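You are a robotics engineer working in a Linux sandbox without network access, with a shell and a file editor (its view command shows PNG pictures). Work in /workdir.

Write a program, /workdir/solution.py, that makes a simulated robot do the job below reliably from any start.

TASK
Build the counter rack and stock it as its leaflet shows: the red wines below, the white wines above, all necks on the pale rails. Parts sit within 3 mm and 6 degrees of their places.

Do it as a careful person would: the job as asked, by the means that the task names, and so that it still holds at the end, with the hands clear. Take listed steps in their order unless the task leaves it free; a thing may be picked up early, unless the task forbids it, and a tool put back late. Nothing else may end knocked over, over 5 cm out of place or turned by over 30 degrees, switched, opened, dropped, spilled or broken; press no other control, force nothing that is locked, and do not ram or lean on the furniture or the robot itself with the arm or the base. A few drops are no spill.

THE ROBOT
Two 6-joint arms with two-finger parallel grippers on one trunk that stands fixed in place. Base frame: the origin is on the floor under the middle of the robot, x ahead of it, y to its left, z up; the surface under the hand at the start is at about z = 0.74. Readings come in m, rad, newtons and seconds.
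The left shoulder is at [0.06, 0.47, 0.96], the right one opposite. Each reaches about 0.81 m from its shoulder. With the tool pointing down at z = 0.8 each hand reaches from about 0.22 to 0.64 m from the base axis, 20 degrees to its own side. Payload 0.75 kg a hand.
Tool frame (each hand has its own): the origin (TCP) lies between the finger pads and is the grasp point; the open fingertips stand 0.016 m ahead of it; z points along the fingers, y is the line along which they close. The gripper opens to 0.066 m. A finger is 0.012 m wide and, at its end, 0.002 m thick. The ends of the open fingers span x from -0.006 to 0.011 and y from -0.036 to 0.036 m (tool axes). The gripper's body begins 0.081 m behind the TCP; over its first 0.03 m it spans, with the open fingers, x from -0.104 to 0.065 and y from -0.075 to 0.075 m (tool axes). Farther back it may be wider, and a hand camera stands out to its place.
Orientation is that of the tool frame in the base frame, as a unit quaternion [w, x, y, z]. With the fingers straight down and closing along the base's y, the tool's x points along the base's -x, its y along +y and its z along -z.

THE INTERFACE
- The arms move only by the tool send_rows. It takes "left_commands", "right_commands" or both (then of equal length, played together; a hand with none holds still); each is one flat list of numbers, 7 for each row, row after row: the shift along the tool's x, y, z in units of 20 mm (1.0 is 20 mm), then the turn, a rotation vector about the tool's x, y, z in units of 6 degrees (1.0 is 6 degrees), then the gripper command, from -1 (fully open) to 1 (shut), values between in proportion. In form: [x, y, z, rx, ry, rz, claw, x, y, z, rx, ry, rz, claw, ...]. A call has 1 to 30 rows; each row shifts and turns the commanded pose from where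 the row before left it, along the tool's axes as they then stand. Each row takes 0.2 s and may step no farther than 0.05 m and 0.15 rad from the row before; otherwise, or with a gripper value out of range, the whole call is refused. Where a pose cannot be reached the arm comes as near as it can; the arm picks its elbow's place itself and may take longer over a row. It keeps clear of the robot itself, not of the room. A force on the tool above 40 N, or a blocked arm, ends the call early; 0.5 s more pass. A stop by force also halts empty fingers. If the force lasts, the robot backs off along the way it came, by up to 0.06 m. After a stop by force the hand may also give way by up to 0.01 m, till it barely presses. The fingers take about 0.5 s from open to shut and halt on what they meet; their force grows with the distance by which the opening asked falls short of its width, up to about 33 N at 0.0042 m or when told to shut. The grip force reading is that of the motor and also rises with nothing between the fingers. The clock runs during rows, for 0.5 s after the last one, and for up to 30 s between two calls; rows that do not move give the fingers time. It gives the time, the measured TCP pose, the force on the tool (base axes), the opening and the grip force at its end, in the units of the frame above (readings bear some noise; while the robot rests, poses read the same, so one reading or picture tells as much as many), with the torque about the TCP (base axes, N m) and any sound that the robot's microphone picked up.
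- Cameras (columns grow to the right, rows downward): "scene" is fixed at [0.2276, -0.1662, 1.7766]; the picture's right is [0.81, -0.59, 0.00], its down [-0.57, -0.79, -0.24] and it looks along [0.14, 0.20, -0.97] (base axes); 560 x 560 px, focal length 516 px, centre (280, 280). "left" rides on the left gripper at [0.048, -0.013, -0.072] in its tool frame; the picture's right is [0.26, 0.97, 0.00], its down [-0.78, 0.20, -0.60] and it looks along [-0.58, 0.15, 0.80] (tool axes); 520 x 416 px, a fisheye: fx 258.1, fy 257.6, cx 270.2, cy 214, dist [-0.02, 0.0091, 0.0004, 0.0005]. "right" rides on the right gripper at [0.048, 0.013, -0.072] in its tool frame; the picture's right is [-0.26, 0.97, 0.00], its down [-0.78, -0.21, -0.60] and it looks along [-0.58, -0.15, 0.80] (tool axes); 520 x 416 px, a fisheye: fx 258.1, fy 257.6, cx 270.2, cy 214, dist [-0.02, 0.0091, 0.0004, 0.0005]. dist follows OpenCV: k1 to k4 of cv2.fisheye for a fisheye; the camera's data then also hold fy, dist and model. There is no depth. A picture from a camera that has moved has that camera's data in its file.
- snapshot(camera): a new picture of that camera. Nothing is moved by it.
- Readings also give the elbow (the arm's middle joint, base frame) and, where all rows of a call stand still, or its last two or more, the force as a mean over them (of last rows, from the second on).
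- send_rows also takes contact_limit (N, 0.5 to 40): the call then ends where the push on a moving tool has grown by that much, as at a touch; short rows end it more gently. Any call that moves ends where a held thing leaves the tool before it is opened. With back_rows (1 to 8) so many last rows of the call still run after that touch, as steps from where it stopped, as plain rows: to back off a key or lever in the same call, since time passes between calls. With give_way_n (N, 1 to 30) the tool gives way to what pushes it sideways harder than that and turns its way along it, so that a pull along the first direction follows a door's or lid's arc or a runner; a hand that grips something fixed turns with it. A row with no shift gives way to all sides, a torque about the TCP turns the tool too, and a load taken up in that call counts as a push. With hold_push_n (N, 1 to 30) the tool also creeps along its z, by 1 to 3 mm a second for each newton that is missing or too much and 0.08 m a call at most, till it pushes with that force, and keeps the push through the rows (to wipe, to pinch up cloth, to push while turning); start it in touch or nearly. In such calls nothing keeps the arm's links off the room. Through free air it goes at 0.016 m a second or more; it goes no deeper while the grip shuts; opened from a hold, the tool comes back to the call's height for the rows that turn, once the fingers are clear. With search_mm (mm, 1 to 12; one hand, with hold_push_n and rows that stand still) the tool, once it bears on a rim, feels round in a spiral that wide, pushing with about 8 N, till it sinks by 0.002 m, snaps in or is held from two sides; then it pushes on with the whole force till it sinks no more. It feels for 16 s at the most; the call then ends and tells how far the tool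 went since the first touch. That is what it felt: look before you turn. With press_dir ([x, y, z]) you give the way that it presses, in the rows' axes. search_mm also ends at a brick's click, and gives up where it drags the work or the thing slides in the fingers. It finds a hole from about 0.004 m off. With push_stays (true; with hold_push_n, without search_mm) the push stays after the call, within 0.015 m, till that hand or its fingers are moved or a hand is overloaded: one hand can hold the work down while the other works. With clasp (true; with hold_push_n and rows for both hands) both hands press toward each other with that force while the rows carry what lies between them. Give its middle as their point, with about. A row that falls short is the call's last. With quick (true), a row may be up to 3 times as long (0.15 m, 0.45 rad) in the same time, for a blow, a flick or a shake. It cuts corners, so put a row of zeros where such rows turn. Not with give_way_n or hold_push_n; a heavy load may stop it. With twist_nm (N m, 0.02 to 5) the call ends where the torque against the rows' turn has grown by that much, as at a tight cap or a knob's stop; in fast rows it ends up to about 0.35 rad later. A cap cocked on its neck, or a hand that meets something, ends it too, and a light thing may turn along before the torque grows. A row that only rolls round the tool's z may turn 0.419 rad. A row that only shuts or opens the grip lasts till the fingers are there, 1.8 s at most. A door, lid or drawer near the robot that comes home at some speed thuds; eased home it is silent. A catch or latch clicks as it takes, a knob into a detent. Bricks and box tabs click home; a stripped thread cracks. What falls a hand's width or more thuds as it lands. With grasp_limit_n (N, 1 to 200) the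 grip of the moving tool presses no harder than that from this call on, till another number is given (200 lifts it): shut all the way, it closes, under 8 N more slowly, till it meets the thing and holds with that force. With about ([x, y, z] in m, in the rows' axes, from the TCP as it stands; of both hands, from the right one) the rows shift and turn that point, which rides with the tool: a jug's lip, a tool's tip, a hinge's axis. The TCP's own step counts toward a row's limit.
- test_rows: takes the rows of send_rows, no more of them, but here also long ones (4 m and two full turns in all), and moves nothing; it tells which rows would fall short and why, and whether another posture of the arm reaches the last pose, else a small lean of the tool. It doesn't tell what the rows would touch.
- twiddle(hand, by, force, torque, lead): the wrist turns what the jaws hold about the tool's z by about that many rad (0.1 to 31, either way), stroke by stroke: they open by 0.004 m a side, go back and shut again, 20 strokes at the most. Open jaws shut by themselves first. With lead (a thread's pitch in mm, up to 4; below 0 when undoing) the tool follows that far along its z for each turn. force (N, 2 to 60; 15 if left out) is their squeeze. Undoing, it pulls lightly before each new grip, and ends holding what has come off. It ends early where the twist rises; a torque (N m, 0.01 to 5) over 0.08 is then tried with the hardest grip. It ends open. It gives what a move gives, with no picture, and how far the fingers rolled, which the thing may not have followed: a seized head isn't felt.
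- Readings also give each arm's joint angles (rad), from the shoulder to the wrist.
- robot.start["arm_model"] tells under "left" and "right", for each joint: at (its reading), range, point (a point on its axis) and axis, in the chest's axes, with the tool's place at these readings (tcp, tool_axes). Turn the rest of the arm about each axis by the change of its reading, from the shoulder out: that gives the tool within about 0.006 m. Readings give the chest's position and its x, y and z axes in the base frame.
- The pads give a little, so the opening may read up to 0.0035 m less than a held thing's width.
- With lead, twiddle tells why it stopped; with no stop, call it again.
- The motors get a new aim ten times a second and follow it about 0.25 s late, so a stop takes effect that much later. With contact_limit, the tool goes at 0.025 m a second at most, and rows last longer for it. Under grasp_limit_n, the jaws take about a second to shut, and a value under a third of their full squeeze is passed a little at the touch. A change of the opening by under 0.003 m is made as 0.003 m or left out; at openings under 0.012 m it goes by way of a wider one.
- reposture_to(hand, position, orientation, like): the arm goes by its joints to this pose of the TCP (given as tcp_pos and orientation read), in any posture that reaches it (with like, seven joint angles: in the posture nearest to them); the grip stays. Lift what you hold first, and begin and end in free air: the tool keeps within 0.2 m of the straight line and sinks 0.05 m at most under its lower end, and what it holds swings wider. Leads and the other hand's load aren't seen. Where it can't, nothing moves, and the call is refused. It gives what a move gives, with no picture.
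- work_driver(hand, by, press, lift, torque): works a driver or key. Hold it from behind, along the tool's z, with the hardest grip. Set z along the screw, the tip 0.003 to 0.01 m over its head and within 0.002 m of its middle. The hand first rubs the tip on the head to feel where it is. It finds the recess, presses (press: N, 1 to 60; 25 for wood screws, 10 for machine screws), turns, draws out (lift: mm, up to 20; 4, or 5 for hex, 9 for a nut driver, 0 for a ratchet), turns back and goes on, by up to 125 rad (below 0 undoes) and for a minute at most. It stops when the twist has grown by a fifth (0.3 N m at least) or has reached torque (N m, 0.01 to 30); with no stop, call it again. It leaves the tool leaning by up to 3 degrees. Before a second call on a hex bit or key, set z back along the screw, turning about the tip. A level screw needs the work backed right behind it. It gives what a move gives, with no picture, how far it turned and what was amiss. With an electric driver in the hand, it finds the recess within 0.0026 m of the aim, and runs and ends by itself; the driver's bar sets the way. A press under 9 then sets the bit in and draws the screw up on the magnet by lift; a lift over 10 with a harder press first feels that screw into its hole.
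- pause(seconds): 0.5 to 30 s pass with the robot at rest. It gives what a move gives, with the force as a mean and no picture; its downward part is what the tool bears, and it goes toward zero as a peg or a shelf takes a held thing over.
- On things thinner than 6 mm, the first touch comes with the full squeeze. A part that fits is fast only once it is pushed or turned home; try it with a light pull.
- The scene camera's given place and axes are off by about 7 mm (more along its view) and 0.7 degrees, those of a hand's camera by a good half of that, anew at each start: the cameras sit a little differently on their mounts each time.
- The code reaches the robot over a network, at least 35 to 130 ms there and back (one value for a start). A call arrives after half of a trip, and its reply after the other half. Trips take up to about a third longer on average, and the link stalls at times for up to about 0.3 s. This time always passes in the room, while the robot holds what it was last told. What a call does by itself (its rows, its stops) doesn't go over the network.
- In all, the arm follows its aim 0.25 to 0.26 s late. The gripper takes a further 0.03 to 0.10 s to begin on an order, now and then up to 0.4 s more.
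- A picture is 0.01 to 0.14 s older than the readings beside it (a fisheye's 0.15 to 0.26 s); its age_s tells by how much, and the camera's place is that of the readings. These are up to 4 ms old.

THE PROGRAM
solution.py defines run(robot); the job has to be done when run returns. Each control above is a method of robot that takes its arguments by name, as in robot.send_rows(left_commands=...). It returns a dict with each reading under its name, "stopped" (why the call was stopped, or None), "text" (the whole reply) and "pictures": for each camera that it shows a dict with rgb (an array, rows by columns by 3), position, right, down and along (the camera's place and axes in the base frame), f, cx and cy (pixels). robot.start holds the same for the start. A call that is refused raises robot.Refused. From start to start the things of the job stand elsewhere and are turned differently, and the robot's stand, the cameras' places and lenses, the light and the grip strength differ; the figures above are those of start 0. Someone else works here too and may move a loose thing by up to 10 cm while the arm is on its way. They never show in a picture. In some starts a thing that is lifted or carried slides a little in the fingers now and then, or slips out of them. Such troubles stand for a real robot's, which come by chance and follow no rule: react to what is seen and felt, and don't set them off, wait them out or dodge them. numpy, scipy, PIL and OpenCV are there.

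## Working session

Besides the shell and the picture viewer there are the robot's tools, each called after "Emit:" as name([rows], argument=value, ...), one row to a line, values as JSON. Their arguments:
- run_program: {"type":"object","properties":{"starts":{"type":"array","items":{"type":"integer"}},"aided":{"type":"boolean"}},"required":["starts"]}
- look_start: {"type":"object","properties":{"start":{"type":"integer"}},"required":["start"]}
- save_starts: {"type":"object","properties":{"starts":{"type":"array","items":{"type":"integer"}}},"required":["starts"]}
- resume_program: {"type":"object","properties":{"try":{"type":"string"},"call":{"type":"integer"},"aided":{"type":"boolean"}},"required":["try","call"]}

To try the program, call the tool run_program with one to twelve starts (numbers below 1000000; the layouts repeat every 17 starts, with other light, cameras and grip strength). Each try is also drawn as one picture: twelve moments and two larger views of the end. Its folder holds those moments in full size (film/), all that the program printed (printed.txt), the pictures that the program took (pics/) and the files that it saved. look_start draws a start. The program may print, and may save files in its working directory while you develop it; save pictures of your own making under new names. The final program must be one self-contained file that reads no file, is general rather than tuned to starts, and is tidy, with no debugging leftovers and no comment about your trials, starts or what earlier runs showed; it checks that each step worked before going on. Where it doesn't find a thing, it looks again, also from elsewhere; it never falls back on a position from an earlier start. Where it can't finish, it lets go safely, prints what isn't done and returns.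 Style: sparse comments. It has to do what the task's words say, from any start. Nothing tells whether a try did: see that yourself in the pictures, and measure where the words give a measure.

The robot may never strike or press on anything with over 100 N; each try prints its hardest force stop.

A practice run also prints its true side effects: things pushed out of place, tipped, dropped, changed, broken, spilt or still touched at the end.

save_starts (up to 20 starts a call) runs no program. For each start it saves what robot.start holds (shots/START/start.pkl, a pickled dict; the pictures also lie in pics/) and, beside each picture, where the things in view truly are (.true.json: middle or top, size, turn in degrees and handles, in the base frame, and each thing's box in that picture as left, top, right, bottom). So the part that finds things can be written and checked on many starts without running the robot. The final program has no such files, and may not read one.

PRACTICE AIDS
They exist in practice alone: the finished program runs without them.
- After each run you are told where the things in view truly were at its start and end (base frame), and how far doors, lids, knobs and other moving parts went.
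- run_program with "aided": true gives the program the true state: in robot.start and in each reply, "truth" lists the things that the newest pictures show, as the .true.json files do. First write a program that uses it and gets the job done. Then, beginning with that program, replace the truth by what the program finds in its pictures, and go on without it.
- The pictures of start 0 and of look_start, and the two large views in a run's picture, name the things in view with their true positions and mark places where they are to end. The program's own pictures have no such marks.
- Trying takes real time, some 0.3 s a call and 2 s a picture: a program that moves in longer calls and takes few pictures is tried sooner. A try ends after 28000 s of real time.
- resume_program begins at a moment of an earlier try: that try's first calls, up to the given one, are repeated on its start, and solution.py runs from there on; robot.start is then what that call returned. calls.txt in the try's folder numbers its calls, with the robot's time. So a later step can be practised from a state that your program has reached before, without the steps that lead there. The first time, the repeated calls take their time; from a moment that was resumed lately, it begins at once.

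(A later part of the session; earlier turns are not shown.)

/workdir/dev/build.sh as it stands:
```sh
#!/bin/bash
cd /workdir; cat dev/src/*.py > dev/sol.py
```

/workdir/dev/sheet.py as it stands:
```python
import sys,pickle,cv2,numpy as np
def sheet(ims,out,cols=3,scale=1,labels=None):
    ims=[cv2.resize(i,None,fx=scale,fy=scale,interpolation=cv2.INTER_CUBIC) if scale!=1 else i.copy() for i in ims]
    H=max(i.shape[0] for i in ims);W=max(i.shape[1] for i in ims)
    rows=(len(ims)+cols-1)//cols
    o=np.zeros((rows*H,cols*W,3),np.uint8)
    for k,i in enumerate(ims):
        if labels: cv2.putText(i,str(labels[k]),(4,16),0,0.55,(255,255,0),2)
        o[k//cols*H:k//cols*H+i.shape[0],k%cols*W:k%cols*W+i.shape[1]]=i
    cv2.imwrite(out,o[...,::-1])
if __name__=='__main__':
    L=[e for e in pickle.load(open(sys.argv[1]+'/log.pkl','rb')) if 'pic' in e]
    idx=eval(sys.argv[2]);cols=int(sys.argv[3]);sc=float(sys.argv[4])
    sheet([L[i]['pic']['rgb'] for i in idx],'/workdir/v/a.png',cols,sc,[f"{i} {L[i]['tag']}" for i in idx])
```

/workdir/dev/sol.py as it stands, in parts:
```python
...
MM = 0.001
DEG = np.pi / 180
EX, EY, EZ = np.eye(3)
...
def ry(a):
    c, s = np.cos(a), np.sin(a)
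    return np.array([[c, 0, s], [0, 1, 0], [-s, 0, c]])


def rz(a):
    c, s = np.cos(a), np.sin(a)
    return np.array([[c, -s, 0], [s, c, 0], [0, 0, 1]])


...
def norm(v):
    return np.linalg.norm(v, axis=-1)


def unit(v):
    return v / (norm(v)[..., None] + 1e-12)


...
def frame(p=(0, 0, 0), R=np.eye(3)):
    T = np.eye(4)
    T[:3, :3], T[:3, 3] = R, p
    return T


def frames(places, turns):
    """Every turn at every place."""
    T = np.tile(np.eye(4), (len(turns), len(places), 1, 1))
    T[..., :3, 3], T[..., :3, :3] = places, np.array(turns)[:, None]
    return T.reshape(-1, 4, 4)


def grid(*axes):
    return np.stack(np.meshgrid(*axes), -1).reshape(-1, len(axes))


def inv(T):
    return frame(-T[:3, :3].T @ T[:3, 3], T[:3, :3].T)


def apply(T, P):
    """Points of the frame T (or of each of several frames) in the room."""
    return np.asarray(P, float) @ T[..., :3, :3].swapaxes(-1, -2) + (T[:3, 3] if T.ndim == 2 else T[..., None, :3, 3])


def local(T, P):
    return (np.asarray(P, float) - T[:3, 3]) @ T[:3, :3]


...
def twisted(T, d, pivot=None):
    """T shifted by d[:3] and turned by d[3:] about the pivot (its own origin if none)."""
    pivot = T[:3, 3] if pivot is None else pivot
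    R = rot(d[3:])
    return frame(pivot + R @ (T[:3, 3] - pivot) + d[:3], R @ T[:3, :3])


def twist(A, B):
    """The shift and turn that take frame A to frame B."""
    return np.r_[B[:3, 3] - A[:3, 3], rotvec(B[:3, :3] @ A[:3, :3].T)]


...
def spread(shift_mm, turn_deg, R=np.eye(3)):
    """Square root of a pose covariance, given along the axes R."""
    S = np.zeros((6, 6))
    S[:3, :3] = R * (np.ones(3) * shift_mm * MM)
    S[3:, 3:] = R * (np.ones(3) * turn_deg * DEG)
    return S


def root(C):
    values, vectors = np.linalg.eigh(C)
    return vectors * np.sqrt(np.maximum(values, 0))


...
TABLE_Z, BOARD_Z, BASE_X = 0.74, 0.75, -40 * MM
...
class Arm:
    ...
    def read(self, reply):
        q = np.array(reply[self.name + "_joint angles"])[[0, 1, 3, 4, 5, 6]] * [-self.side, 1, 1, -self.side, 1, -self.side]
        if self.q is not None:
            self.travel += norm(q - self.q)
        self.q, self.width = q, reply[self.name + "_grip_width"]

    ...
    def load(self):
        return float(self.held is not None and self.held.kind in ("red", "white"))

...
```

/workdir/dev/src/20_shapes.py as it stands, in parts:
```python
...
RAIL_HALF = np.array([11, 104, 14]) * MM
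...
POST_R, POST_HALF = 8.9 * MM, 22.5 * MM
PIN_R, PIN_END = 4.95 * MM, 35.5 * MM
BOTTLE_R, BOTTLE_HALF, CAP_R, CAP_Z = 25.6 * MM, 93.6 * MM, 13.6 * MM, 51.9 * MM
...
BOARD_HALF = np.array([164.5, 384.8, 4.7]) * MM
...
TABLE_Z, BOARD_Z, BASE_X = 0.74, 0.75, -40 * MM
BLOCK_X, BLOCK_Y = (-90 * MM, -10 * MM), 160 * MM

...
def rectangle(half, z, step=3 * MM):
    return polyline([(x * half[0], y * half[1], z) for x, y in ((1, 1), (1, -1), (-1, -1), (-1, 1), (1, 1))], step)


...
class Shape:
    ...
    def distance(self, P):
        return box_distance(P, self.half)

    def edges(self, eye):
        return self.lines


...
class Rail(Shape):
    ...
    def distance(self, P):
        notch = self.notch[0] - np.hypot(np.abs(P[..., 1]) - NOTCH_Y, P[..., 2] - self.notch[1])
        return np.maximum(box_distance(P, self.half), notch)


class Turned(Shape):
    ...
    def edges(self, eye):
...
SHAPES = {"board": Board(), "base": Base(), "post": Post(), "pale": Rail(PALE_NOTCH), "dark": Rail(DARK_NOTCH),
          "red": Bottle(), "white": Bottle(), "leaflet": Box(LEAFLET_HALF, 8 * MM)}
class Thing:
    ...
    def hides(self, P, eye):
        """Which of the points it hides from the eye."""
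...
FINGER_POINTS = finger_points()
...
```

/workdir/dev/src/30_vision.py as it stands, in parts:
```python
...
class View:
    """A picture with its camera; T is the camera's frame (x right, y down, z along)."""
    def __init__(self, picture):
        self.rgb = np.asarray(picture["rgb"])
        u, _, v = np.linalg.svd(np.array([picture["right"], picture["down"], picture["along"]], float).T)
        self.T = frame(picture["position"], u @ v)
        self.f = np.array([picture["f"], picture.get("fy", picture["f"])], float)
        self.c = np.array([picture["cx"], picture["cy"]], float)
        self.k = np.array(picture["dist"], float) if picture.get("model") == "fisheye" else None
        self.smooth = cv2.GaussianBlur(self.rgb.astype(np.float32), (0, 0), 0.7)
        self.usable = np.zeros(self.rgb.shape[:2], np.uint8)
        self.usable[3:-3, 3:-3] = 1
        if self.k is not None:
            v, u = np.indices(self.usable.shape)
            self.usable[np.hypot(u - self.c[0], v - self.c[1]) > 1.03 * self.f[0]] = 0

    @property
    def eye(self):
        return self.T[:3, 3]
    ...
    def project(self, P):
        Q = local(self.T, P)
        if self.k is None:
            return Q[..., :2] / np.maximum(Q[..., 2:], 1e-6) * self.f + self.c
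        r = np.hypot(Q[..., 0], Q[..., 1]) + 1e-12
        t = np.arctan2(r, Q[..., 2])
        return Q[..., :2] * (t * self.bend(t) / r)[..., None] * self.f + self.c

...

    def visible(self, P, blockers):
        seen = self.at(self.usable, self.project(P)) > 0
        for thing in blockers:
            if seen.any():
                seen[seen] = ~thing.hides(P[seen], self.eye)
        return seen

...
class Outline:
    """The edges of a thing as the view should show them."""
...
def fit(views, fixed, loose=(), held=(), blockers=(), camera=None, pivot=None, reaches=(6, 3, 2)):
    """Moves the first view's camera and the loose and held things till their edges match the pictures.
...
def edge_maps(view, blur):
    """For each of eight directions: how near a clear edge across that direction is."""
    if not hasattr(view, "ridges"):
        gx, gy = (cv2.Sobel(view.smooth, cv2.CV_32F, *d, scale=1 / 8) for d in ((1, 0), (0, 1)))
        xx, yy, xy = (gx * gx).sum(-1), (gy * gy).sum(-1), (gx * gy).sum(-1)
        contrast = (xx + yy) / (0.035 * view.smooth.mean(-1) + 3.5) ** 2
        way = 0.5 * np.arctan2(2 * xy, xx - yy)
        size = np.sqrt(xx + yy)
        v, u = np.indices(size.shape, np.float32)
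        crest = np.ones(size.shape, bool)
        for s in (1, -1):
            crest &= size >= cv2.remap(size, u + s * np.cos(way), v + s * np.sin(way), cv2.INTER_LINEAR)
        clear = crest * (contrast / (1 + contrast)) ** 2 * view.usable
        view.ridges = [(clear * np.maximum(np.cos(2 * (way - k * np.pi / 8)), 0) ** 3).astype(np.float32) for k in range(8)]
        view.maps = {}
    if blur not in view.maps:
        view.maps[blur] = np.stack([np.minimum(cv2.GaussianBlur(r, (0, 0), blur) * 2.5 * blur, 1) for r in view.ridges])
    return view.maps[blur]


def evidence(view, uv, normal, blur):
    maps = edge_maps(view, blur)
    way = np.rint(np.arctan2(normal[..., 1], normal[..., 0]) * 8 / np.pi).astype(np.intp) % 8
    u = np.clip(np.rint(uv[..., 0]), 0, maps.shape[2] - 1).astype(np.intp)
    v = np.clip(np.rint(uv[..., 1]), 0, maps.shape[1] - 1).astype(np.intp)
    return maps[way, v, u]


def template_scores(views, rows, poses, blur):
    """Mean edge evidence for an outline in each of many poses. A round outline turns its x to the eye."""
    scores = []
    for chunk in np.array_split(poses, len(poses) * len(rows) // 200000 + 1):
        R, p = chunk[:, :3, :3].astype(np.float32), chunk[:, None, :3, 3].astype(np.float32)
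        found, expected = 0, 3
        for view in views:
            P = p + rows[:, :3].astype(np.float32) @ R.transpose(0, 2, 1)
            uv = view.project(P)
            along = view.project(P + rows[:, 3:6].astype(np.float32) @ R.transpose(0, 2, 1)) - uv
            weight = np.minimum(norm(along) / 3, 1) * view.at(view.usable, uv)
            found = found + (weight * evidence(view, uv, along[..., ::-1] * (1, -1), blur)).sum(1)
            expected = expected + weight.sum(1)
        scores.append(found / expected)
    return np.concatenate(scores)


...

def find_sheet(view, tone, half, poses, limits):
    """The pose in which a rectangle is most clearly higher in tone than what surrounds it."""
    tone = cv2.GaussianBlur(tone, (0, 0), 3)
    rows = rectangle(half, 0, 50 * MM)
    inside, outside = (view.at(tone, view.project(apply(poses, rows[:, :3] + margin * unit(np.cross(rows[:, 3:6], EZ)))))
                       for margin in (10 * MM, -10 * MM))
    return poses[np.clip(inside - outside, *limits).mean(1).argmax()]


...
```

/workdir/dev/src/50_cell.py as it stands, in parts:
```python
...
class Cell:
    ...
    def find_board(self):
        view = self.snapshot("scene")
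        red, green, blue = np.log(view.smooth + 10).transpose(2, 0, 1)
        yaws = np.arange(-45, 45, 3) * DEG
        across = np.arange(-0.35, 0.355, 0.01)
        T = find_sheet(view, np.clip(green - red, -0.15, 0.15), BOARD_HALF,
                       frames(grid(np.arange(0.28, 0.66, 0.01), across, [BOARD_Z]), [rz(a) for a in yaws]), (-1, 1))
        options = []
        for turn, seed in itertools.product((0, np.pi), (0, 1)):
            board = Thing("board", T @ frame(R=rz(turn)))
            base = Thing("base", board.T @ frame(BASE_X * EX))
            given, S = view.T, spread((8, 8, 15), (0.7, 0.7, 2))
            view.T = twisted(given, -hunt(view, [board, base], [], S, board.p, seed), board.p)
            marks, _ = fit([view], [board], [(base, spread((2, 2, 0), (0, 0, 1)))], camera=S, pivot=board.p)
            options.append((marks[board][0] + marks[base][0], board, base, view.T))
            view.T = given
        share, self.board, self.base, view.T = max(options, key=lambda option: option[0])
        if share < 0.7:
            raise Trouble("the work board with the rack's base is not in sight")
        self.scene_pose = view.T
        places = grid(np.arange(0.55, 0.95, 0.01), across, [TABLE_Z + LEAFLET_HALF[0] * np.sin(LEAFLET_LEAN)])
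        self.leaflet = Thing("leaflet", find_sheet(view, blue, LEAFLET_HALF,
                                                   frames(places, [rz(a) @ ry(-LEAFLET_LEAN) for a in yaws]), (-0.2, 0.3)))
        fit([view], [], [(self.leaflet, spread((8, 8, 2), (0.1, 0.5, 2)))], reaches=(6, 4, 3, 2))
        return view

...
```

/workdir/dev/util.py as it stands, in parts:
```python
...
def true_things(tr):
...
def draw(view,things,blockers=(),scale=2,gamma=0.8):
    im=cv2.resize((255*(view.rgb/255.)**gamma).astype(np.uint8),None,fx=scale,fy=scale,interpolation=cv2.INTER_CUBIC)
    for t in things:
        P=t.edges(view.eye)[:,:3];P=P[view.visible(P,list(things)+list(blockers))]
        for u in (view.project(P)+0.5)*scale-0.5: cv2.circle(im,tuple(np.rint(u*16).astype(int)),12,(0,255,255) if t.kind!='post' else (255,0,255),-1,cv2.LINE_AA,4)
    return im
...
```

Emit:
run_program(starts=[26,27,28,29,30,31,32,33], aided=true)

```text
start 26: the program ran to its end; ended at 44 s after 21 calls; force stops 0; side effects: none; picture: runs/008_start26/film.png
truly, at the start (base frame, m): brass rack post middle [0.438, 0.137, 0.785], turned -108.0 degrees; brass rack post middle [0.47, -0.122, 0.785], turned 77.0 degrees; brass rack post middle [0.279, 0.082, 0.785], turned 129.0 degrees; brass rack post middle [0.498, -0.396, 0.785], turned 41.0 degrees; pale neck rail middle [0.534, -0.175, 0.764], turned -90.0 degrees; dark body rail middle [0.555, 0.062, 0.764], turned -70.0 degrees; sealed red quarter bottle middle [0.365, 0.195, 0.775], turned 90.0 degrees; sealed red quarter bottle middle [0.365, 0.283, 0.775], turned 90.0 degrees; sealed white quarter bottle middle [0.365, -0.295, 0.775], turned 90.0 degrees; sealed white quarter bottle middle [0.365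, -0.383, 0.775], turned 90.0 degrees; bottle rack base middle [0.369, -0.05, 0.77], turned -90.0 degrees; counter rack work board middle [0.409, -0.05, 0.751], turned -90.0 degrees
truly, at the end (base frame, m): brass rack post middle [0.438, 0.137, 0.785], turned -108.0 degrees; brass rack post middle [0.47, -0.122, 0.785], turned 77.0 degrees; brass rack post middle [0.279, 0.082, 0.785], turned 129.0 degrees; brass rack post middle [0.498, -0.396, 0.785], turned 41.0 degrees; pale neck rail middle [0.534, -0.175, 0.764], turned -90.0 degrees; dark body rail middle [0.555, 0.062, 0.764], turned -70.0 degrees; sealed red quarter bottle middle [0.365, 0.195, 0.775], turned 90.0 degrees; sealed red quarter bottle middle [0.365, 0.283, 0.775], turned 90.0 degrees; sealed white quarter bottle middle [0.365, -0.295, 0.775], turned 90.0 degrees; sealed white quarter bottle middle [0.365, -0.383, 0.775], turned 90.0 degrees; chocolate carton middle [0.334, 0.695, 0.75], turned -90.0 degrees; sealed tea tin middle [0.454, 0.695, 0.751], turned -90.0 degrees
left mount [0.07 0.13 0.05 0.08] [0.73, 0.66] [0.65, 0.67] [0.7, 0.59] [0.74, 0.33] 
right mount [0.05 0.04 0.1  0.06] [0.71, 0.64] [0.65, 0.69] [0.74, 0.55] [0.77, 0.0]

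start 27: the program ran to its end; ended at 43 s after 21 calls; force stops 0; side effects: none; picture: runs/008_start27/film.png
truly, at the start (base frame, m): brass rack post middle [0.38, 0.143, 0.785], turned -14.0 degrees; brass rack post middle [0.548, -0.083, 0.785], turned 86.0 degrees; brass rack post middle [0.564, 0.234, 0.785], turned -51.0 degrees; brass rack post middle [0.308, -0.065, 0.785], turned -21.0 degrees; pale neck rail middle [0.609, -0.216, 0.764], turned -55.0 degrees; dark body rail middle [0.593, 0.101, 0.764], turned -84.0 degrees; sealed red quarter bottle middle [0.415, 0.195, 0.775], turned 90.0 degrees; sealed red quarter bottle middle [0.415, 0.283, 0.775], turned 90.0 degrees; sealed white quarter bottle middle [0.415, -0.295, 0.775], turned 90.0 degrees; sealed white quarter bottle middle [0.415, -0.383, 0.775], turned 90.0 degrees; bottle rack base middle [0.419, -0.05, 0.77], turned -90.0 degrees; counter rack work board middle [0.459, -0.05, 0.751], turned -90.0 degrees
truly, at the end (base frame, m): brass rack post middle [0.38, 0.143, 0.785], turned -14.0 degrees; brass rack post middle [0.548, -0.083, 0.785], turned 86.0 degrees; brass rack post middle [0.564, 0.234, 0.785], turned -51.0 degrees; brass rack post middle [0.308, -0.065, 0.785], turned -21.0 degrees; pale neck rail middle [0.609, -0.216, 0.764], turned -55.0 degrees; dark body rail middle [0.593, 0.101, 0.764], turned -84.0 degrees; sealed red quarter bottle middle [0.415, 0.195, 0.775], turned 90.0 degrees; sealed red quarter bottle middle [0.415, 0.283, 0.775], turned 90.0 degrees; sealed white quarter bottle middle [0.415, -0.295, 0.775], turned 90.0 degrees; sealed white quarter bottle middle [0.415, -0.383, 0.775], turned 90.0 degrees; chocolate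 carton middle [0.384, 0.695, 0.75], turned -90.0 degrees; sealed tea tin middle [0.504, 0.695, 0.751], turned -90.0 degrees
left mount [6.97 0.07 0.04 0.04] [0.75, 0.75] [0.69, 0.68] [0.75, 0.63] [0.79, 0.0] 
right mount [0.04 0.01 0.02 0.03] [0.71, 0.74] [0.66, 0.72] [0.69, 0.57] [0.67, 0.0]

start 28: the program ran to its end; ended at 45 s after 21 calls; force stops 0; side effects: none; picture: runs/008_start28/film.png
truly, at the start (base frame, m): brass rack post middle [0.359, -0.165, 0.785], turned 31.0 degrees; brass rack post middle [0.549, 0.017, 0.785], turned -39.0 degrees; brass rack post middle [0.431, 0.131, 0.785], turned -95.0 degrees; brass rack post middle [0.361, -0.421, 0.749], turned -10.0 degrees; pale neck rail middle [0.543, -0.183, 0.764], turned -120.0 degrees; dark body rail middle [0.546, 0.228, 0.764], turned 73.0 degrees; sealed red quarter bottle middle [0.365, 0.245, 0.775], turned 90.0 degrees; sealed red quarter bottle middle [0.365, 0.333, 0.775], turned 90.0 degrees; sealed white quarter bottle middle [0.365, -0.245, 0.775], turned 90.0 degrees; sealed white quarter bottle middle [0.365, -0.333, 0.775], turned 90.0 degrees; bottle rack base middle [0.369, 0.0, 0.77], turned -90.0 degrees; counter rack work board middle [0.409, 0.0, 0.751], turned -90.0 degrees; counter rack leaflet middle [0.739, 0.059, 0.873], turned -91.0 degrees
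truly, at the end (base frame, m): brass rack post middle [0.359, -0.165, 0.785], turned 31.0 degrees; brass rack post middle [0.549, 0.017, 0.785], turned -39.0 degrees; brass rack post middle [0.431, 0.131, 0.785], turned -95.0 degrees; brass rack post middle [0.361, -0.421, 0.749], turned -10.0 degrees; pale neck rail middle [0.543, -0.183, 0.764], turned -120.0 degrees; dark body rail middle [0.546, 0.228, 0.764], turned 73.0 degrees; sealed red quarter bottle middle [0.365, 0.245, 0.775], turned 90.0 degrees; sealed red quarter bottle middle [0.365, 0.333, 0.775], turned 90.0 degrees; sealed white quarter bottle middle [0.365, -0.245, 0.775], turned 90.0 degrees; sealed white quarter bottle middle [0.365, -0.333, 0.775], turned 90.0 degrees; chocolate carton middle [0.334, 0.745, 0.75], turned -90.0 degrees; sealed tea tin middle [0.454, 0.745, 0.751], turned -90.0 degrees
left mount [0.03 0.04 0.02 0.06] [0.73, 0.72] [0.62, 0.7] [0.62, 0.52] [0.72, 0.0] 
right mount [0.06 0.07 0.06 0.38] [0.81, 0.8] [0.67, 0.69] [0.7, 0.62] [0.73, 0.0]

start 29: the program ran to its end; ended at 44 s after 21 calls; force stops 0; side effects: none; picture: runs/008_start29/film.png
truly, at the start (base frame, m): brass rack post middle [0.493, 0.134, 0.785], turned -129.0 degrees; brass rack post middle [0.421, -0.176, 0.785], turned 143.0 degrees; brass rack post middle [0.573, 0.14, 0.785], turned -174.0 degrees; brass rack post middle [0.26, 0.026, 0.785], turned -124.0 degrees; pale neck rail middle [0.534, -0.125, 0.764], turned -90.0 degrees; dark body rail middle [0.534, 0.125, 0.764], turned -90.0 degrees; sealed red quarter bottle middle [0.365, 0.245, 0.775], turned 90.0 degrees; sealed red quarter bottle middle [0.365, 0.333, 0.775], turned 90.0 degrees; sealed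 white quarter bottle middle [0.365, -0.245, 0.775], turned 90.0 degrees; sealed white quarter bottle middle [0.365, -0.333, 0.775], turned 90.0 degrees; bottle rack base middle [0.369, 0.0, 0.77], turned -90.0 degrees; counter rack work board middle [0.409, 0.0, 0.751], turned -90.0 degrees
truly, at the end (base frame, m): brass rack post middle [0.493, 0.134, 0.785], turned -129.0 degrees; brass rack post middle [0.421, -0.176, 0.785], turned 143.0 degrees; brass rack post middle [0.573, 0.14, 0.785], turned -174.0 degrees; brass rack post middle [0.26, 0.026, 0.785], turned -124.0 degrees; pale neck rail middle [0.534, -0.125, 0.764], turned -90.0 degrees; dark body rail middle [0.534, 0.125, 0.764], turned -90.0 degrees; sealed red quarter bottle middle [0.365, 0.245, 0.775], turned 90.0 degrees; sealed red quarter bottle middle [0.365, 0.333, 0.775], turned 90.0 degrees; sealed white quarter bottle middle [0.365, -0.245, 0.775], turned 90.0 degrees; sealed white quarter bottle middle [0.365, -0.333, 0.775], turned 90.0 degrees; chocolate carton middle [0.334, 0.745, 0.75], turned -90.0 degrees; sealed tea tin middle [0.454, 0.745, 0.751], turned -90.0 degrees
left mount [0.09 0.06 0.06 0.05] [0.81, 0.75] [0.7, 0.72] [0.8, 0.55] [0.78, 0.0] 
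right mount [0.02 0.05 0.05 0.06] [0.79, 0.78] [0.65, 0.74] [0.83, 0.69] [0.78, 0.0]

start 30: the program ran to its end; ended at 43 s after 21 calls; force stops 0; side effects: none; picture: runs/008_start30/film.png
truly, at the start (base frame, m): brass rack post middle [0.542, -0.022, 0.785], turned -118.0 degrees; brass rack post middle [0.535, -0.171, 0.785], turned -75.0 degrees; brass rack post middle [0.307, -0.105, 0.785], turned 20.0 degrees; brass rack post middle [0.499, -0.162, 0.785], turned -131.0 degrees; pale neck rail middle [0.584, -0.125, 0.764], turned -90.0 degrees; dark body rail middle [0.584, 0.125, 0.764], turned -90.0 degrees; sealed red quarter bottle middle [0.415, 0.245, 0.775], turned 90.0 degrees; sealed red quarter bottle middle [0.415, 0.333, 0.775], turned 90.0 degrees; sealed white quarter bottle middle [0.415, -0.245, 0.775], turned 90.0 degrees; sealed white quarter bottle middle [0.415, -0.333, 0.775], turned 90.0 degrees; bottle rack base middle [0.419, 0.0, 0.77], turned -90.0 degrees; counter rack work board middle [0.459, 0.0, 0.751], turned -90.0 degrees
truly, at the end (base frame, m): brass rack post middle [0.542, -0.022, 0.785], turned -118.0 degrees; brass rack post middle [0.535, -0.171, 0.785], turned -75.0 degrees; brass rack post middle [0.307, -0.105, 0.785], turned 20.0 degrees; brass rack post middle [0.499, -0.162, 0.785], turned -131.0 degrees; pale neck rail middle [0.584, -0.125, 0.764], turned -90.0 degrees; dark body rail middle [0.584, 0.125, 0.764], turned -90.0 degrees; sealed red quarter bottle middle [0.415, 0.245, 0.775], turned 90.0 degrees; sealed red quarter bottle middle [0.415, 0.333, 0.775], turned 90.0 degrees; sealed white quarter bottle middle [0.415, -0.245, 0.775], turned 90.0 degrees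; sealed white quarter bottle middle [0.415, -0.333, 0.775], turned 90.0 degrees; chocolate carton middle [0.384, 0.745, 0.75], turned -90.0 degrees; sealed tea tin middle [0.504, 0.745, 0.751], turned -90.0 degrees
left mount [0.09 0.09 0.04 0.02] [0.72, 0.66] [0.58, 0.6] [0.73, 0.51] [0.76, 0.0] 
right mount [0.1  0.11 0.07 0.18] [0.76, 0.84] [0.71, 0.72] [0.78, 0.62] [0.83, 0.38]

start 31: the program ran to its end; ended at 45 s after 21 calls; force stops 0; side effects: none; picture: runs/008_start31/film.png
truly, at the start (base frame, m): brass rack post middle [0.577, 0.234, 0.785], turned 89.0 degrees; brass rack post middle [0.622, -0.146, 0.785], turned 179.0 degrees; brass rack post middle [0.303, -0.082, 0.785], turned -17.0 degrees; brass rack post middle [0.537, -0.329, 0.785], turned -110.0 degrees; pale neck rail middle [0.584, -0.175, 0.764], turned -90.0 degrees; dark body rail middle [0.617, 0.118, 0.764], turned 124.0 degrees; sealed red quarter bottle middle [0.415, 0.195, 0.775], turned 90.0 degrees; sealed red quarter bottle middle [0.415, 0.283, 0.775], turned 90.0 degrees; sealed white quarter bottle middle [0.415, -0.295, 0.775], turned 90.0 degrees; sealed white quarter bottle middle [0.415, -0.383, 0.775], turned 90.0 degrees; bottle rack base middle [0.419, -0.05, 0.77], turned -90.0 degrees; counter rack work board middle [0.459, -0.05, 0.751], turned -90.0 degrees
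truly, at the end (base frame, m): brass rack post middle [0.577, 0.234, 0.785], turned 89.0 degrees; brass rack post middle [0.622, -0.146, 0.785], turned 179.0 degrees; brass rack post middle [0.303, -0.082, 0.785], turned -17.0 degrees; brass rack post middle [0.537, -0.329, 0.785], turned -110.0 degrees; pale neck rail middle [0.584, -0.175, 0.764], turned -90.0 degrees; dark body rail middle [0.617, 0.118, 0.764], turned 124.0 degrees; sealed red quarter bottle middle [0.415, 0.195, 0.775], turned 90.0 degrees; sealed red quarter bottle middle [0.415, 0.283, 0.775], turned 90.0 degrees; sealed white quarter bottle middle [0.415, -0.295, 0.775], turned 90.0 degrees; sealed white quarter bottle middle [0.415, -0.383, 0.775], turned 90.0 degrees; sealed tea tin middle [0.504, 0.695, 0.751], turned -90.0 degrees
left mount [0.03 0.07 0.04 0.11] [0.67, 0.68] [0.56, 0.74] [0.69, 0.67] [0.75, 0.0] 
right mount [0.02 0.05 0.01 0.08] [0.64, 0.7] [0.58, 0.69] [0.61, 0.64] [0.62, 0.0]

start 32: the program ran to its end; ended at 43 s after 21 calls; force stops 0; side effects: none; picture: runs/008_start32/film.png
truly, at the start (base frame, m): brass rack post middle [0.499, 0.105, 0.785], turned 170.0 degrees; brass rack post middle [0.324, -0.225, 0.785], turned 25.0 degrees; brass rack post middle [0.303, 0.088, 0.785], turned 10.0 degrees; brass rack post middle [0.302, 0.012, 0.785], turned -171.0 degrees; pale neck rail middle [0.595, -0.082, 0.764], turned 48.0 degrees; dark body rail middle [0.602, 0.167, 0.764], turned -104.0 degrees; sealed red quarter bottle middle [0.415, 0.195, 0.775], turned 90.0 degrees; sealed red quarter bottle middle [0.415, 0.283, 0.775], turned 90.0 degrees; sealed white quarter bottle middle [0.415, -0.295, 0.775], turned 90.0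 degrees; sealed white quarter bottle middle [0.415, -0.383, 0.775], turned 90.0 degrees; bottle rack base middle [0.419, -0.05, 0.77], turned -90.0 degrees; counter rack work board middle [0.459, -0.05, 0.751], turned -90.0 degrees
truly, at the end (base frame, m): brass rack post middle [0.499, 0.105, 0.785], turned 170.0 degrees; brass rack post middle [0.324, -0.225, 0.785], turned 25.0 degrees; brass rack post middle [0.303, 0.088, 0.785], turned 10.0 degrees; brass rack post middle [0.302, 0.012, 0.785], turned -171.0 degrees; pale neck rail middle [0.595, -0.082, 0.764], turned 48.0 degrees; dark body rail middle [0.602, 0.167, 0.764], turned -104.0 degrees; sealed red quarter bottle middle [0.415, 0.195, 0.775], turned 90.0 degrees; sealed red quarter bottle middle [0.415, 0.283, 0.775], turned 90.0 degrees; sealed white quarter bottle middle [0.415, -0.295, 0.775], turned 90.0 degrees; sealed white quarter bottle middle [0.415, -0.383, 0.775], turned 90.0 degrees; chocolate carton middle [0.384, 0.695, 0.75], turned -90.0 degrees; sealed tea tin middle [0.504, 0.695, 0.751], turned -90.0 degrees
left mount [0.02 0.03 0.06 0.08] [0.71, 0.78] [0.67, 0.73] [0.63, 0.63] [0.65, 0.0] 
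right mount [0.04 0.05 0.04 0.04] [0.69, 0.79] [0.58, 0.71] [0.7, 0.7] [0.7, 0.0]

start 33: the program ran to its end; ended at 45 s after 21 calls; force stops 0; side effects: none; picture: runs/008_start33/film.png
truly, at the start (base frame, m): brass rack post middle [0.308, 0.052, 0.785], turned -14.0 degrees; brass rack post middle [0.404, 0.091, 0.785], turned -154.0 degrees; brass rack post middle [0.406, 0.371, 0.749], turned -180.0 degrees; brass rack post middle [0.544, -0.201, 0.785], turned 4.0 degrees; pale neck rail middle [0.54, -0.064, 0.764], turned -88.0 degrees; dark body rail middle [0.596, 0.131, 0.764], turned 82.0 degrees; sealed red quarter bottle middle [0.415, 0.195, 0.775], turned 90.0 degrees; sealed red quarter bottle middle [0.415, 0.283, 0.775], turned 90.0 degrees; sealed white quarter bottle middle [0.415, -0.295, 0.775], turned 90.0 degrees; sealed white quarter bottle middle [0.415, -0.383, 0.775], turned 90.0 degrees; bottle rack base middle [0.419, -0.05, 0.77], turned -90.0 degrees; counter rack work board middle [0.459, -0.05, 0.751], turned -90.0 degrees
truly, at the end (base frame, m): brass rack post middle [0.308, 0.052, 0.785], turned -14.0 degrees; brass rack post middle [0.404, 0.091, 0.785], turned -154.0 degrees; brass rack post middle [0.406, 0.371, 0.749], turned -180.0 degrees; brass rack post middle [0.544, -0.201, 0.785], turned 4.0 degrees; pale neck rail middle [0.54, -0.064, 0.764], turned -88.0 degrees; dark body rail middle [0.596, 0.131, 0.764], turned 82.0 degrees; sealed red quarter bottle middle [0.415, 0.195, 0.775], turned 90.0 degrees; sealed red quarter bottle middle [0.415, 0.283, 0.775], turned 90.0 degrees; sealed white quarter bottle middle [0.415, -0.295, 0.775], turned 90.0 degrees; sealed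 white quarter bottle middle [0.415, -0.383, 0.775], turned 90.0 degrees; chocolate carton middle [0.384, 0.695, 0.75], turned -90.0 degrees; sealed tea tin middle [0.504, 0.695, 0.751], turned -90.0 degrees
left mount [0.03 0.09 0.07 0.07] [0.71, 0.69] [0.68, 0.71] [0.74, 0.56] [0.76, 0.0] 
right mount [0.05 0.1  0.03 0.03] [0.77, 0.78] [0.67, 0.7] [0.79, 0.67] [0.82, 0.0]
```

```bash
cd /workdir
python - <<'E'
p='dev/src/30_vision.py';s=open(p).read()
a=s.index('def template_scores');b=s.index('def find_sheet')
s=s[:a]+'''def template_scores(views, shape, rows, poses, blur):
    """Mean edge evidence for an outline in each of many poses. A round shape turns its x to the eye."""
    scores = []
    rows = rows.astype(np.float32)
    for T in np.array_split(poses.astype(np.float32), len(poses) * len(rows) // 100000 + 1):
        found, expected = 0, 4
        for view in views:
            if isinstance(shape, Turned):
                T[:, :3, 1] = unit(np.cross(T[:, :3, 2], view.eye - T[:, :3, 3]))
                T[:, :3, 0] = np.cross(T[:, :3, 1], T[:, :3, 2])
            uv = view.project(apply(T, rows[:, :3]))
            along = view.project(apply(T, rows[:, :3] + rows[:, 3:6])) - uv
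            weight = np.minimum(norm(along) / 3, 1) * view.at(view.open, uv)
            found = found + (weight * evidence(view, uv, along[..., ::-1] * (1, -1), blur)).sum(1)
            expected = expected + weight.sum(1)
        scores.append(found / expected)
    return np.concatenate(scores)


def hunt(views, things, blockers, S, pivot, seed=0, samples=260):
    """The shift and turn of the things together, within the spread S, that best meets the pictures' edges."""
    outlines = [Outline(view, thing, view.visible(thing.edges(view.eye)[:, :3], list(things) + list(blockers)))
                for view in views for thing in things]
    P, uv, slope, normal, weight, sign = (np.concatenate([getattr(o, name) for o in outlines])
                                          for name in ("P", "uv", "slope", "normal", "weight", "sign"))
    if weight.sum() < 5:
        return np.zeros(6)
    rng = np.random.default_rng(seed)
    odds = weight * (1 + 2 * np.abs(sign))
    some = rng.choice(len(P), samples, p=odds / odds.sum())
    source = np.repeat(np.arange(len(outlines)) // len(things), [len(o.P) for o in outlines])[some]
    J = (np.concatenate([slope, np.cross((P - pivot)[:, None], slope)], 2)[some] @ S).astype(np.float32)
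    mean, width = np.zeros(6), np.eye(6)
    for count, keep in ((2500, 50), (1000, 35), (700, 30), (500, 25), (300, 20)):
        x = mean + rng.normal(size=(count, 6)) @ width.T
        scatter = np.sqrt(((J @ width) ** 2).sum((1, 2)).mean() / 2)
        blur = min((1.2, 2.0, 3.2, 5.0), key=lambda b: abs(b - 0.45 * scatter))
        places = uv[some] + (x.astype(np.float32) @ J.reshape(-1, 6).T).reshape(count, -1, 2)
        score = sum(evidence(views[i], places[:, source == i], normal[some][source == i], blur).sum(1) for i in set(source))
        best = x[np.argsort(0.002 * (x * x).sum(1) - score / samples)[:keep]]
        share = np.linspace(1, 0.1, keep) ** 2
        mean = np.average(best, 0, share)
        width = root(np.cov(best.T, aweights=share) + 0.05 * width @ width.T)
    return S @ best[:5].mean(0)


'''+s[b:]
s=s.replace('''            self.usable[np.hypot(u - self.c[0], v - self.c[1]) > 1.03 * self.f[0]] = 0
''','''            self.usable[np.hypot(u - self.c[0], v - self.c[1]) > 1.03 * self.f[0]] = 0
        self.open = self.usable.copy()
        self.ridges, self.maps = None, {}
''')
s=s.replace('if not hasattr(view, "ridges"):','if view.ridges is None:').replace("        view.maps = {}\n","")
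s=s.replace('''    def visible(self, P, blockers):''','''    def cover(self, mask, P, margin):
        """Clears the mask where the convex hull of the points shows."""
        P = P[local(self.T, P)[:, 2] > 5 * MM]
        if len(P) > 2:
            hull = cv2.convexHull(np.clip(np.rint(self.project(P)), -3000, 3000).astype(np.int32))
            cv2.fillConvexPoly(mask, hull, 0)
            cv2.polylines(mask, [hull], True, 0, 2 * margin + 1)

    def visible(self, P, blockers):''')
open(p,'w').write(s)
p='dev/src/50_cell.py';s=open(p).read()
s=s.replace("hunt(view, ","hunt([view], ")
open(p,'w').write(s)
E
cat > dev/src/45_search.py <<'E'


# ---------------------------------------------------------------- finding loose parts

LYING = ry(np.pi / 2)
# Ways to rest: kinds, turn, height of the middle, steps of place and of yaw, range of yaw.
ATTITUDES = ((("red", "white"), LYING, BOTTLE_R, 7 * MM, 6, 360),
             (("pale", "dark"), np.eye(3), RAIL_HALF[2], 5 * MM, 3, 180),
             (("post",), np.eye(3), PIN_END, 2.5 * MM, 360, 360),
             (("post",), LYING, POST_R, 4 * MM, 12, 180))


class Search:
    """Looks for loose parts in a set of pictures whose cameras are known."""

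    def __init__(self, views, board, known):
        self.views, self.board, self.known = views, board, []
        for view in views:
            view.open = view.usable.copy()
            rim = np.rint(view.project(apply(board.T, rectangle(BOARD_HALF, 0, 10 * MM)[:, :3]))).astype(np.int32)
            for a, b in zip(rim, rim[1:]):
                if norm(a - b) < 40:
                    cv2.line(view.open, a.tolist(), b.tolist(), 0, 3)
            for shape, at in board.shape.members[1:]:
                view.cover(view.open, apply(board.T, shape.lines[:, :3] + at), 1)
        for thing in known:
            self.explain(thing)

    def explain(self, thing):
        self.known.append(thing)
        for view in self.views:
            view.cover(view.open, thing.edges(view.eye)[:, :3], 1)

    def ground(self, P):
        on = (np.abs(local(self.board.T, P)[..., :2]) < BOARD_HALF[:2]).all(-1)
        return np.where(on, BOARD_Z, TABLE_Z)

    def proposals(self, lead, kind, R, height, step, turn, full):
        """Distinct poses, best first, that the lead picture suggests and the others bear out."""
        shape = SHAPES[kind]
        places = grid(np.arange(0.2, 0.76, step), self.board.p[1] + np.arange(-0.56, 0.56, step), [0.0])
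        places[:, 2] = self.ground(places) + height
        strays = (edge_maps(lead, 1.2).max(0) > 0.35) & (lead.open > 0)
        gap = lead.at(cv2.distanceTransform((~strays).astype(np.uint8), cv2.DIST_L2, 3), lead.project(places))
        places = places[(gap < (shape.half[0] + 6 * MM) * lead.f[0] / norm(places - lead.eye))
                        & (lead.at(lead.usable, lead.project(places)) > 0)]
        for thing in self.known:
            places = places[thing.distance(places) > 0.6 * shape.half[0]]
        if not len(places):
            return []
        eye = R.T @ (0.25 * EZ if height < PIN_END else np.array([0.1, 0, 0.22]))
        model = Thing(kind, np.eye(4))
        rows = model.edges(eye)
        rows = rows[~model.hides(rows[:, :3], eye)]
        poses = frames(places, [rz(a) @ R for a in np.arange(0, full, turn) * DEG])
        for views, count, keep in (([lead], 14, 20000), ([lead], 50, 2500), (self.views, 70, 600)):
            some = rows[np.linspace(0, len(rows) - 1, count).astype(int)]
            scores = template_scores(views, shape, some, poses, 1.2 if kind == "post" and len(views) == 1 else 2.0)
            poses = poses[np.argsort(-scores)[:keep]]
        distinct = []
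        while len(poses) and len(distinct) < 8:
            distinct.append(poses[0])
            poses = poses[Thing(kind, poses[0]).distance(poses[:, :3, 3]) > 8 * MM]
        return distinct

    def colour(self, thing):
        """Its colour over the board's, as logarithms of red, green and blue."""
        P = apply(thing.T, np.outer(np.linspace(-0.6, 0.6, 9), thing.shape.half * (thing.shape.half == thing.shape.half.max())))
        felt = apply(self.board.T, grid(np.linspace(-0.15, 0.15, 12), np.linspace(-0.37, 0.37, 30), [0]))
        ratios = []
        for view in self.views:
            seen, around = view.visible(P, self.known), view.at(view.open, view.project(felt)) > 0
            if seen.any() and around.sum() > 10:
                ratios += list(np.log((view.at(view.smooth, view.project(P[seen])) + 8)
                                      / (np.median(view.at(view.smooth, view.project(felt[around])), 0) + 8)))
        return np.median(ratios, 0) if ratios else np.zeros(3)

    def slack(self, thing, shift_mm, yaw_deg):
        """The spread of a resting thing's pose: over the board's edge it may lean."""
        corners = apply(thing.T, grid(*np.outer(thing.shape.half + 2 * MM, (-1, 1))))
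        if np.ptp(self.ground(corners)) > 0 and thing.shape.half @ np.abs(thing.T[2, :3]) < 0.9 * thing.shape.half.max():
            long = thing.T[:3, thing.shape.half.argmax()]
            R = np.c_[unit(np.cross(long, EZ)), long, EZ]
            return spread((shift_mm, shift_mm, 4), (300 * MM / thing.shape.half.max(), 12 * (thing.kind in RAILS), yaw_deg), R)
        return spread((shift_mm, shift_mm, 0.4), (0.3, 0.3, yaw_deg))

    def refine(self, thing, shift_mm=3.0):
        S = self.slack(thing, shift_mm, min(0.05 * shift_mm / thing.shape.half.max(), 8))
        thing.T = twisted(thing.T, hunt(self.views, [thing], self.known, S, thing.p))
        marks, _ = fit(self.views, [], [(thing, S)], blockers=self.known + [self.board], reaches=(3, 2))
        share, count = marks[thing]
        return share * min(count / 25, 1)
E
sed -i 's/^BLOCK_X, BLOCK_Y =/RAILS, BOTTLES = ("pale", "dark"), ("red", "white")\nBLOCK_X, BLOCK_Y =/' dev/src/20_shapes.py
dev/build.sh
cat >> dev/util.py <<'E'
def survey(s):
    import glob
    L=pickle.load(open(glob.glob(f'/workdir/runs/00[78]_start{s}/log.pkl')[0],'rb'))
    views=[];tr={}
    for e in L:
        v=View(e['pic']);v.T=e['T'];views.append(v)
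        if 'tool' in e:
            for side in (1,-1): v.cover(v.usable,apply(e['tool'],(FINGER_POINTS+e['width']/2*EY)*(1,side,1)),3)
            v.usable[380:]=0
        for t in e['truth']['things'] if isinstance(e['truth'],dict) else e['truth']: tr[(t['name'],tuple(t['centre']))]=t
    fixed=[Thing(k,L[0][k]) for k in ('board','base','leaflet')]
    tt=true_things(tr.values());tb=[t for t in tt if t.kind=='board'][0]
    M=fixed[0].T@inv(tb.T)
    for t in tt: t.T=M@t.T
    return views,fixed,[t for t in tt if t.kind not in('board','base')]
E
cat > dev/t13.py <<'E'
from util import *
for s in map(int,sys.argv[1:]):
    views,(board,base,leaf),tt=survey(s)
    S=Search(views,board,[base,leaf]);print('start',s)
    for kinds,*att in ATTITUDES:
        t0=time.time();pr=S.proposals(views[0],kinds[0],*att);print(kinds,'%.1fs'%(time.time()-t0))
        for T in pr:
            if min(t.distance(T[:3,3]) for t in S.known)<0: continue
            th=Thing(kinds[0],T);sc=S.refine(th)
            near=min(tt,key=lambda t:norm(t.p-th.p));ok=near.kind in kinds and norm(near.p-th.p)<0.012 and (near.kind!='post' or abs(near.T[:3,2]@th.T[:3,2])>.9)
            print('   %.2f'%sc,near.kind if ok else '-',((th.p-near.p)*1000).round(1) if ok else th.p.round(3),S.colour(th).round(2))
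            if ok: S.explain(th)
E
cd dev; time python t13.py 17 18
```

```text
start 17
('red', 'white') 1.7s
   0.71 red [ 0.1 -0.2  0.6] [ 0.33 -0.22 -0.19]
   0.56 white [-0.2 -0.4 -0.1] [0.43 0.38 0.51]
   0.54 white [-0.4 -0.3 -0.2] [0.45 0.4  0.53]
   0.73 red [ 0.3 -0.1  0.8] [ 0.36 -0.17 -0.12]
   0.30 - [0.53  0.132 0.776] [ 0.03 -0.09 -0.15]
   0.35 - [ 0.552 -0.167  0.771] [ 0.41  0.2  -0.04]
   0.37 - [ 0.294 -0.294  0.779] [-0.05 -0.04 -0.07]
   0.27 - [0.346 0.284 0.775] [-0.38 -0.39 -0.45]
('pale', 'dark') 1.4s
   0.64 pale [-1.2 -0.8  2.4] [ 0.42  0.19 -0.06]
   0.60 pale [-6.   1.  -0.7] [0. 0. 0.]
   0.35 dark [-7.7 -0.6  0.3] [-0.06 -0.46 -0.65]
   0.18 - [ 0.631 -0.174  0.754] [0.37 0.23 0.24]
   0.34 - [ 0.22  -0.116  0.747] [ 0.37  0.15 -0.1 ]
   0.34 - [ 0.221 -0.     0.762] [ 0.4   0.21 -0.04]
   0.16 - [0.499 0.109 0.764] [-0.1  -0.11 -0.1 ]
('post',) 0.4s
   0.69 post [-0.3  0.   0.1] [ 0.33  0.16 -0.37]
   0.70 post [-0.8 -0.1  0.1] [ 0.24 -0.1  -0.98]
   0.65 post [-1.3 -0.9  1. ] [ 0.05 -0.41 -1.38]
   0.72 post [-1.4 -0.7  0.8] [-0.2  -0.46 -1.22]
   0.19 - [0.322 0.092 0.785] [ 0.17 -0.08 -0.12]
   0.43 post [-2.  -0.8  9.9] [0. 0. 0.]
   0.44 - [ 0.193 -0.299  0.775] [-1.07 -1.44 -1.72]
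   0.29 - [ 0.455 -0.359  0.786] [-0.02 -0.14 -0.37]
('post',) 0.7s
   0.30 - [0.507 0.004 0.759] [-0.41 -0.43 -0.44]
   0.26 - [ 0.201 -0.32   0.749] [-0.3  -0.44 -0.61]
   0.31 - [ 0.392 -0.226  0.759] [-0.39 -0.48 -0.53]
   0.31 - [ 0.573 -0.515  0.749] [ 0.01 -0.22 -0.37]
   0.32 - [ 0.618 -0.515  0.749] [-0.47 -0.86 -1.05]
   0.29 - [ 0.465 -0.515  0.749] [ 0.11 -0.1  -0.21]
   0.35 - [ 0.729 -0.516  0.749] [-0.31 -0.67 -0.9 ]
   0.26 - [ 0.53  -0.515  0.749] [ 0.03 -0.2  -0.35]
start 18
('red', 'white') 1.6s
   0.76 red [ 1.4 -0.4  0.8] [ 0.28 -0.23 -0.18]
   0.51 white [1.3 1.6 1.3] [0.27 0.19 0.29]
   0.46 white [ 1.  -1.1  0.6] [0.28 0.2  0.3 ]
   0.75 red [1.5 0.1 0.6] [ 0.36 -0.25 -0.19]
   0.35 - [ 0.661 -0.191  0.765] [ 0.3   0.18 -0.1 ]
   0.21 - [ 0.689 -0.083  0.766] [0.3  0.19 0.1 ]
   0.30 - [0.565 0.128 0.775] [ 0.09 -0.16 -0.26]
   0.35 - [0.362 0.185 0.781] [-0.3  -0.26 -0.26]
('pale', 'dark') 1.6s
   0.53 dark [ 0.3 -0.7  0.2] [ 0.07 -0.26 -0.39]
   0.32 - [ 0.634 -0.2    0.755] [ 0.01 -0.3  -0.54]
   0.37 - [ 0.282 -0.081  0.754] [ 0.36  0.14 -0.14]
   0.33 - [ 0.282 -0.198  0.754] [ 0.29  0.12 -0.16]
   0.37 pale [-2.4 -1.2  3.3] [ 0.29  0.13 -0.1 ]
   0.32 - [ 0.256 -0.114  0.754] [-0.84 -1.05 -1.2 ]
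   0.33 - [0.282 0.033 0.754] [ 0.44  0.17 -0.05]
('post',) 0.4s
   0.75 post [ 0.9 -0.8  0.3] [-0.01 -0.39 -1.21]
   0.68 post [ 0.3 -0.5  0.9] [ 0.14 -0.08 -0.58]
   0.75 post [ 1.  -1.1 -0.1] [-0.14 -0.56 -1.28]
   0.54 post [ 1.5 -0.4 -0.1] [-0.1  -0.53 -1.47]
   0.36 - [ 0.345 -0.149  0.785] [-0.75 -0.91 -0.94]
   0.49 - [0.391 0.283 0.786] [-0.17 -0.6  -1.49]
   0.39 - [ 0.353 -0.108  0.786] [ 0.14 -0.2  -0.47]
   0.33 - [ 0.345 -0.168  0.786] [-0.76 -0.96 -1.  ]
('post',) 0.7s
   0.12 - [ 0.667 -0.261  0.749] [ 0.44  0.11 -0.17]
   0.37 - [0.26  0.201 0.749] [-0.57 -0.82 -0.97]
   0.29 - [ 0.443 -0.317  0.758] [-0.38 -0.44 -0.6 ]
   0.65 - [ 0.443 -0.419  0.759] [0. 0. 0.]
   0.35 - [ 0.259 -0.336  0.749] [-0.63 -0.84 -0.94]
   0.31 - [0.26  0.279 0.749] [-0.3  -0.53 -0.69]
   0.29 - [ 0.259 -0.176  0.749] [-0.93 -1.12 -1.21]
   0.36 - [ 0.331 -0.416  0.753] [-0.39 -0.43 -0.48]
real	0m11.962s
user	0m15.387s
sys	0m0.299s
```

```bash
cd /workdir && cat > dev/t13.py <<'E'
from util import *
C={}
for s in range(17,34):
    views,(board,base,leaf),tt=survey(s)
    for t in tt:
        S=Search(views,board,[base,leaf]+[o for o in tt if o is not t])
        T0=t.T.copy();sc=S.refine(t,1.5);c=S.colour(t)
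        C.setdefault(t.kind,[]).append((sc,c[0]-c[2],c[1],c[0]-c[1],s,*(twist(T0,t.T)*np.r_[[1000]*3,[57]*3])))
for k,v in C.items():
    v=np.array(v);print(k,'min',v.min(0)[:4].round(2),'med',np.median(v,0)[:4].round(2),'max',v.max(0)[:4].round(2),'err mean',v[:,5:8].mean(0).round(1),'sd',v[:,5:8].std(0).round(1))
    print(v[np.argsort(v[:,0])[:4]].round(2))
E
cd dev; time python t13.py
```

```text
post min [ 0.44  0.43 -0.57  0.16] med [ 0.74  1.17 -0.32  0.38] max [0.79 1.62 0.44 0.49] err mean [ 0.3  0.2 -0. ] sd [1.  1.1 1.1]
[[ 0.44  0.52  0.05  0.34 22.    0.63  4.26 -8.61 -0.41  0.07 -0.81]
 [ 0.52  1.08 -0.37  0.29 22.   -1.1   3.68  0.71 -0.06  0.04  0.87]
 [ 0.54  1.37 -0.53  0.43 18.    1.49 -0.48  0.07 -0.16 -0.03  0.44]
 [ 0.55  0.66  0.2   0.19 25.    0.55  0.55 -1.68 -6.98 12.8   1.64]]
pale min [0.55 0.31 0.1  0.09] med [0.71 0.55 0.18 0.27] max [0.85 0.69 0.25 0.35] err mean [ 0.1 -0.1  0.4] sd [0.8 0.9 1. ]
[[ 0.55  0.62  0.11  0.32 22.    0.42  3.04  1.18 -0.48 -1.55  0.1 ]
 [ 0.59  0.67  0.1   0.32 24.   -1.43 -0.35  1.66  4.92 -0.96 -0.33]
 [ 0.61  0.41  0.12  0.15 18.    0.26 -0.86  0.36  0.03 -0.47  0.36]
 [ 0.61  0.69  0.11  0.35 19.    1.4  -0.54 -2.52 -0.12  2.23  0.24]]
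dark min [ 0.56  0.43 -0.49  0.3 ] med [ 0.76  0.51 -0.26  0.37] max [ 0.82  0.74 -0.17  0.46] err mean [0.1 0.  0.2] sd [0.8 0.7 0.9]
[[ 0.56  0.43 -0.17  0.3  22.   -0.46  2.3  -0.81 -0.87 -0.46  0.16]
 [ 0.72  0.51 -0.17  0.32 31.    1.08  0.62 -0.41  0.86 -0.23 -0.14]
 [ 0.73  0.48 -0.26  0.34 18.    0.43 -0.6   0.21  0.05 -0.07 -0.42]
 [ 0.74  0.74 -0.47  0.46 23.   -1.14  0.04  0.83 -1.71 35.27  0.67]]
red min [ 0.52  0.07 -0.68  0.11] med [ 0.74  0.65 -0.29  0.66] max [ 0.84  1.01 -0.12  1.09] err mean [0.9 0.2 0.6] sd [0.7 0.5 0.6]
[[ 0.52  0.2  -0.21  0.24 22.    0.09  2.41  0.42  0.04 -0.29  0.18]
 [ 0.53  0.07 -0.12  0.11 22.   -0.18  1.55  0.16  0.05 -0.15  0.48]
 [ 0.63  0.52 -0.33  0.57 25.    0.13  0.24  0.82 -0.02 -0.4   0.02]
 [ 0.66  0.62 -0.25  0.66 28.    0.42  0.    0.16  0.06 -0.12  0.1 ]]
white min [ 0.46 -0.12  0.19 -0.02] med [ 0.55 -0.02  0.54  0.05] max [0.64 0.08 0.66 0.14] err mean [ 0.9 -0.3  0.3] sd [0.6 0.4 0.3]
[[ 0.46 -0.01  0.19  0.09 18.    0.85 -1.13  0.37  0.09  0.23  0.06]
 [ 0.47  0.08  0.54  0.14 21.    0.85 -0.18  0.34 -0.01  0.24 -0.8 ]
 [ 0.48  0.07  0.56  0.12 21.    1.24 -0.51  0.5   0.01 -0.22 -0.07]
 [ 0.48 -0.    0.19  0.09 18.    0.99 -0.    0.83  0.07  0.62  0.28]]
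real	0m19.269s
user	0m36.352s
sys	0m0.170s
```

```bash
cd /workdir && cat > dev/t14.py <<'E'
from util import *
for s in range(17,34):
    views,(board,base,leaf),tt=survey(s)
    print(s,(twist(board.T@frame(BASE_X*EX),base.T)*np.r_[[1000]*3,[57]*3]).round(1)[[0,1,5]],end=' | ')
views,(board,base,leaf),tt=survey(22)
sheet([draw(v,[board,base]+tt,scale=2)[200:900,100:1000] for v in views[:1]],'/workdir/v/a.png',1,1)
E
cd dev; time python t14.py
```

```text
17 [-1.4 -0.7  0. ] | 18 [ 0.9 -1.1 -0. ] | 19 [ 2.2  0.5 -0. ] | 20 [ 1.5 -0.2 -0. ] | 21 [ 0.9 -0.4 -0.1] | 22 [0.9 4.3 0.8] | 23 [ 0.2  0.  -0. ] | 24 [-1.5 -0.7  0. ] | 25 [ 0.6 -0.3  0.3] | 26 [-0.8  0.  -0. ] | 27 [ 0.8 -0.1 -0. ] | 28 [ 0.2 -0.   0.1] | 29 [ 0.2 -0.1  0. ] | 30 [-0.9 -0.1 -0. ] | 31 [ 2.3  1.8 -0.1] | 32 [ 0.9 -0.2 -0.1] | 33 [ 1.3 -0.1 -0. ] | 
real	0m0.861s
user	0m0.994s
sys	0m0.063s
```

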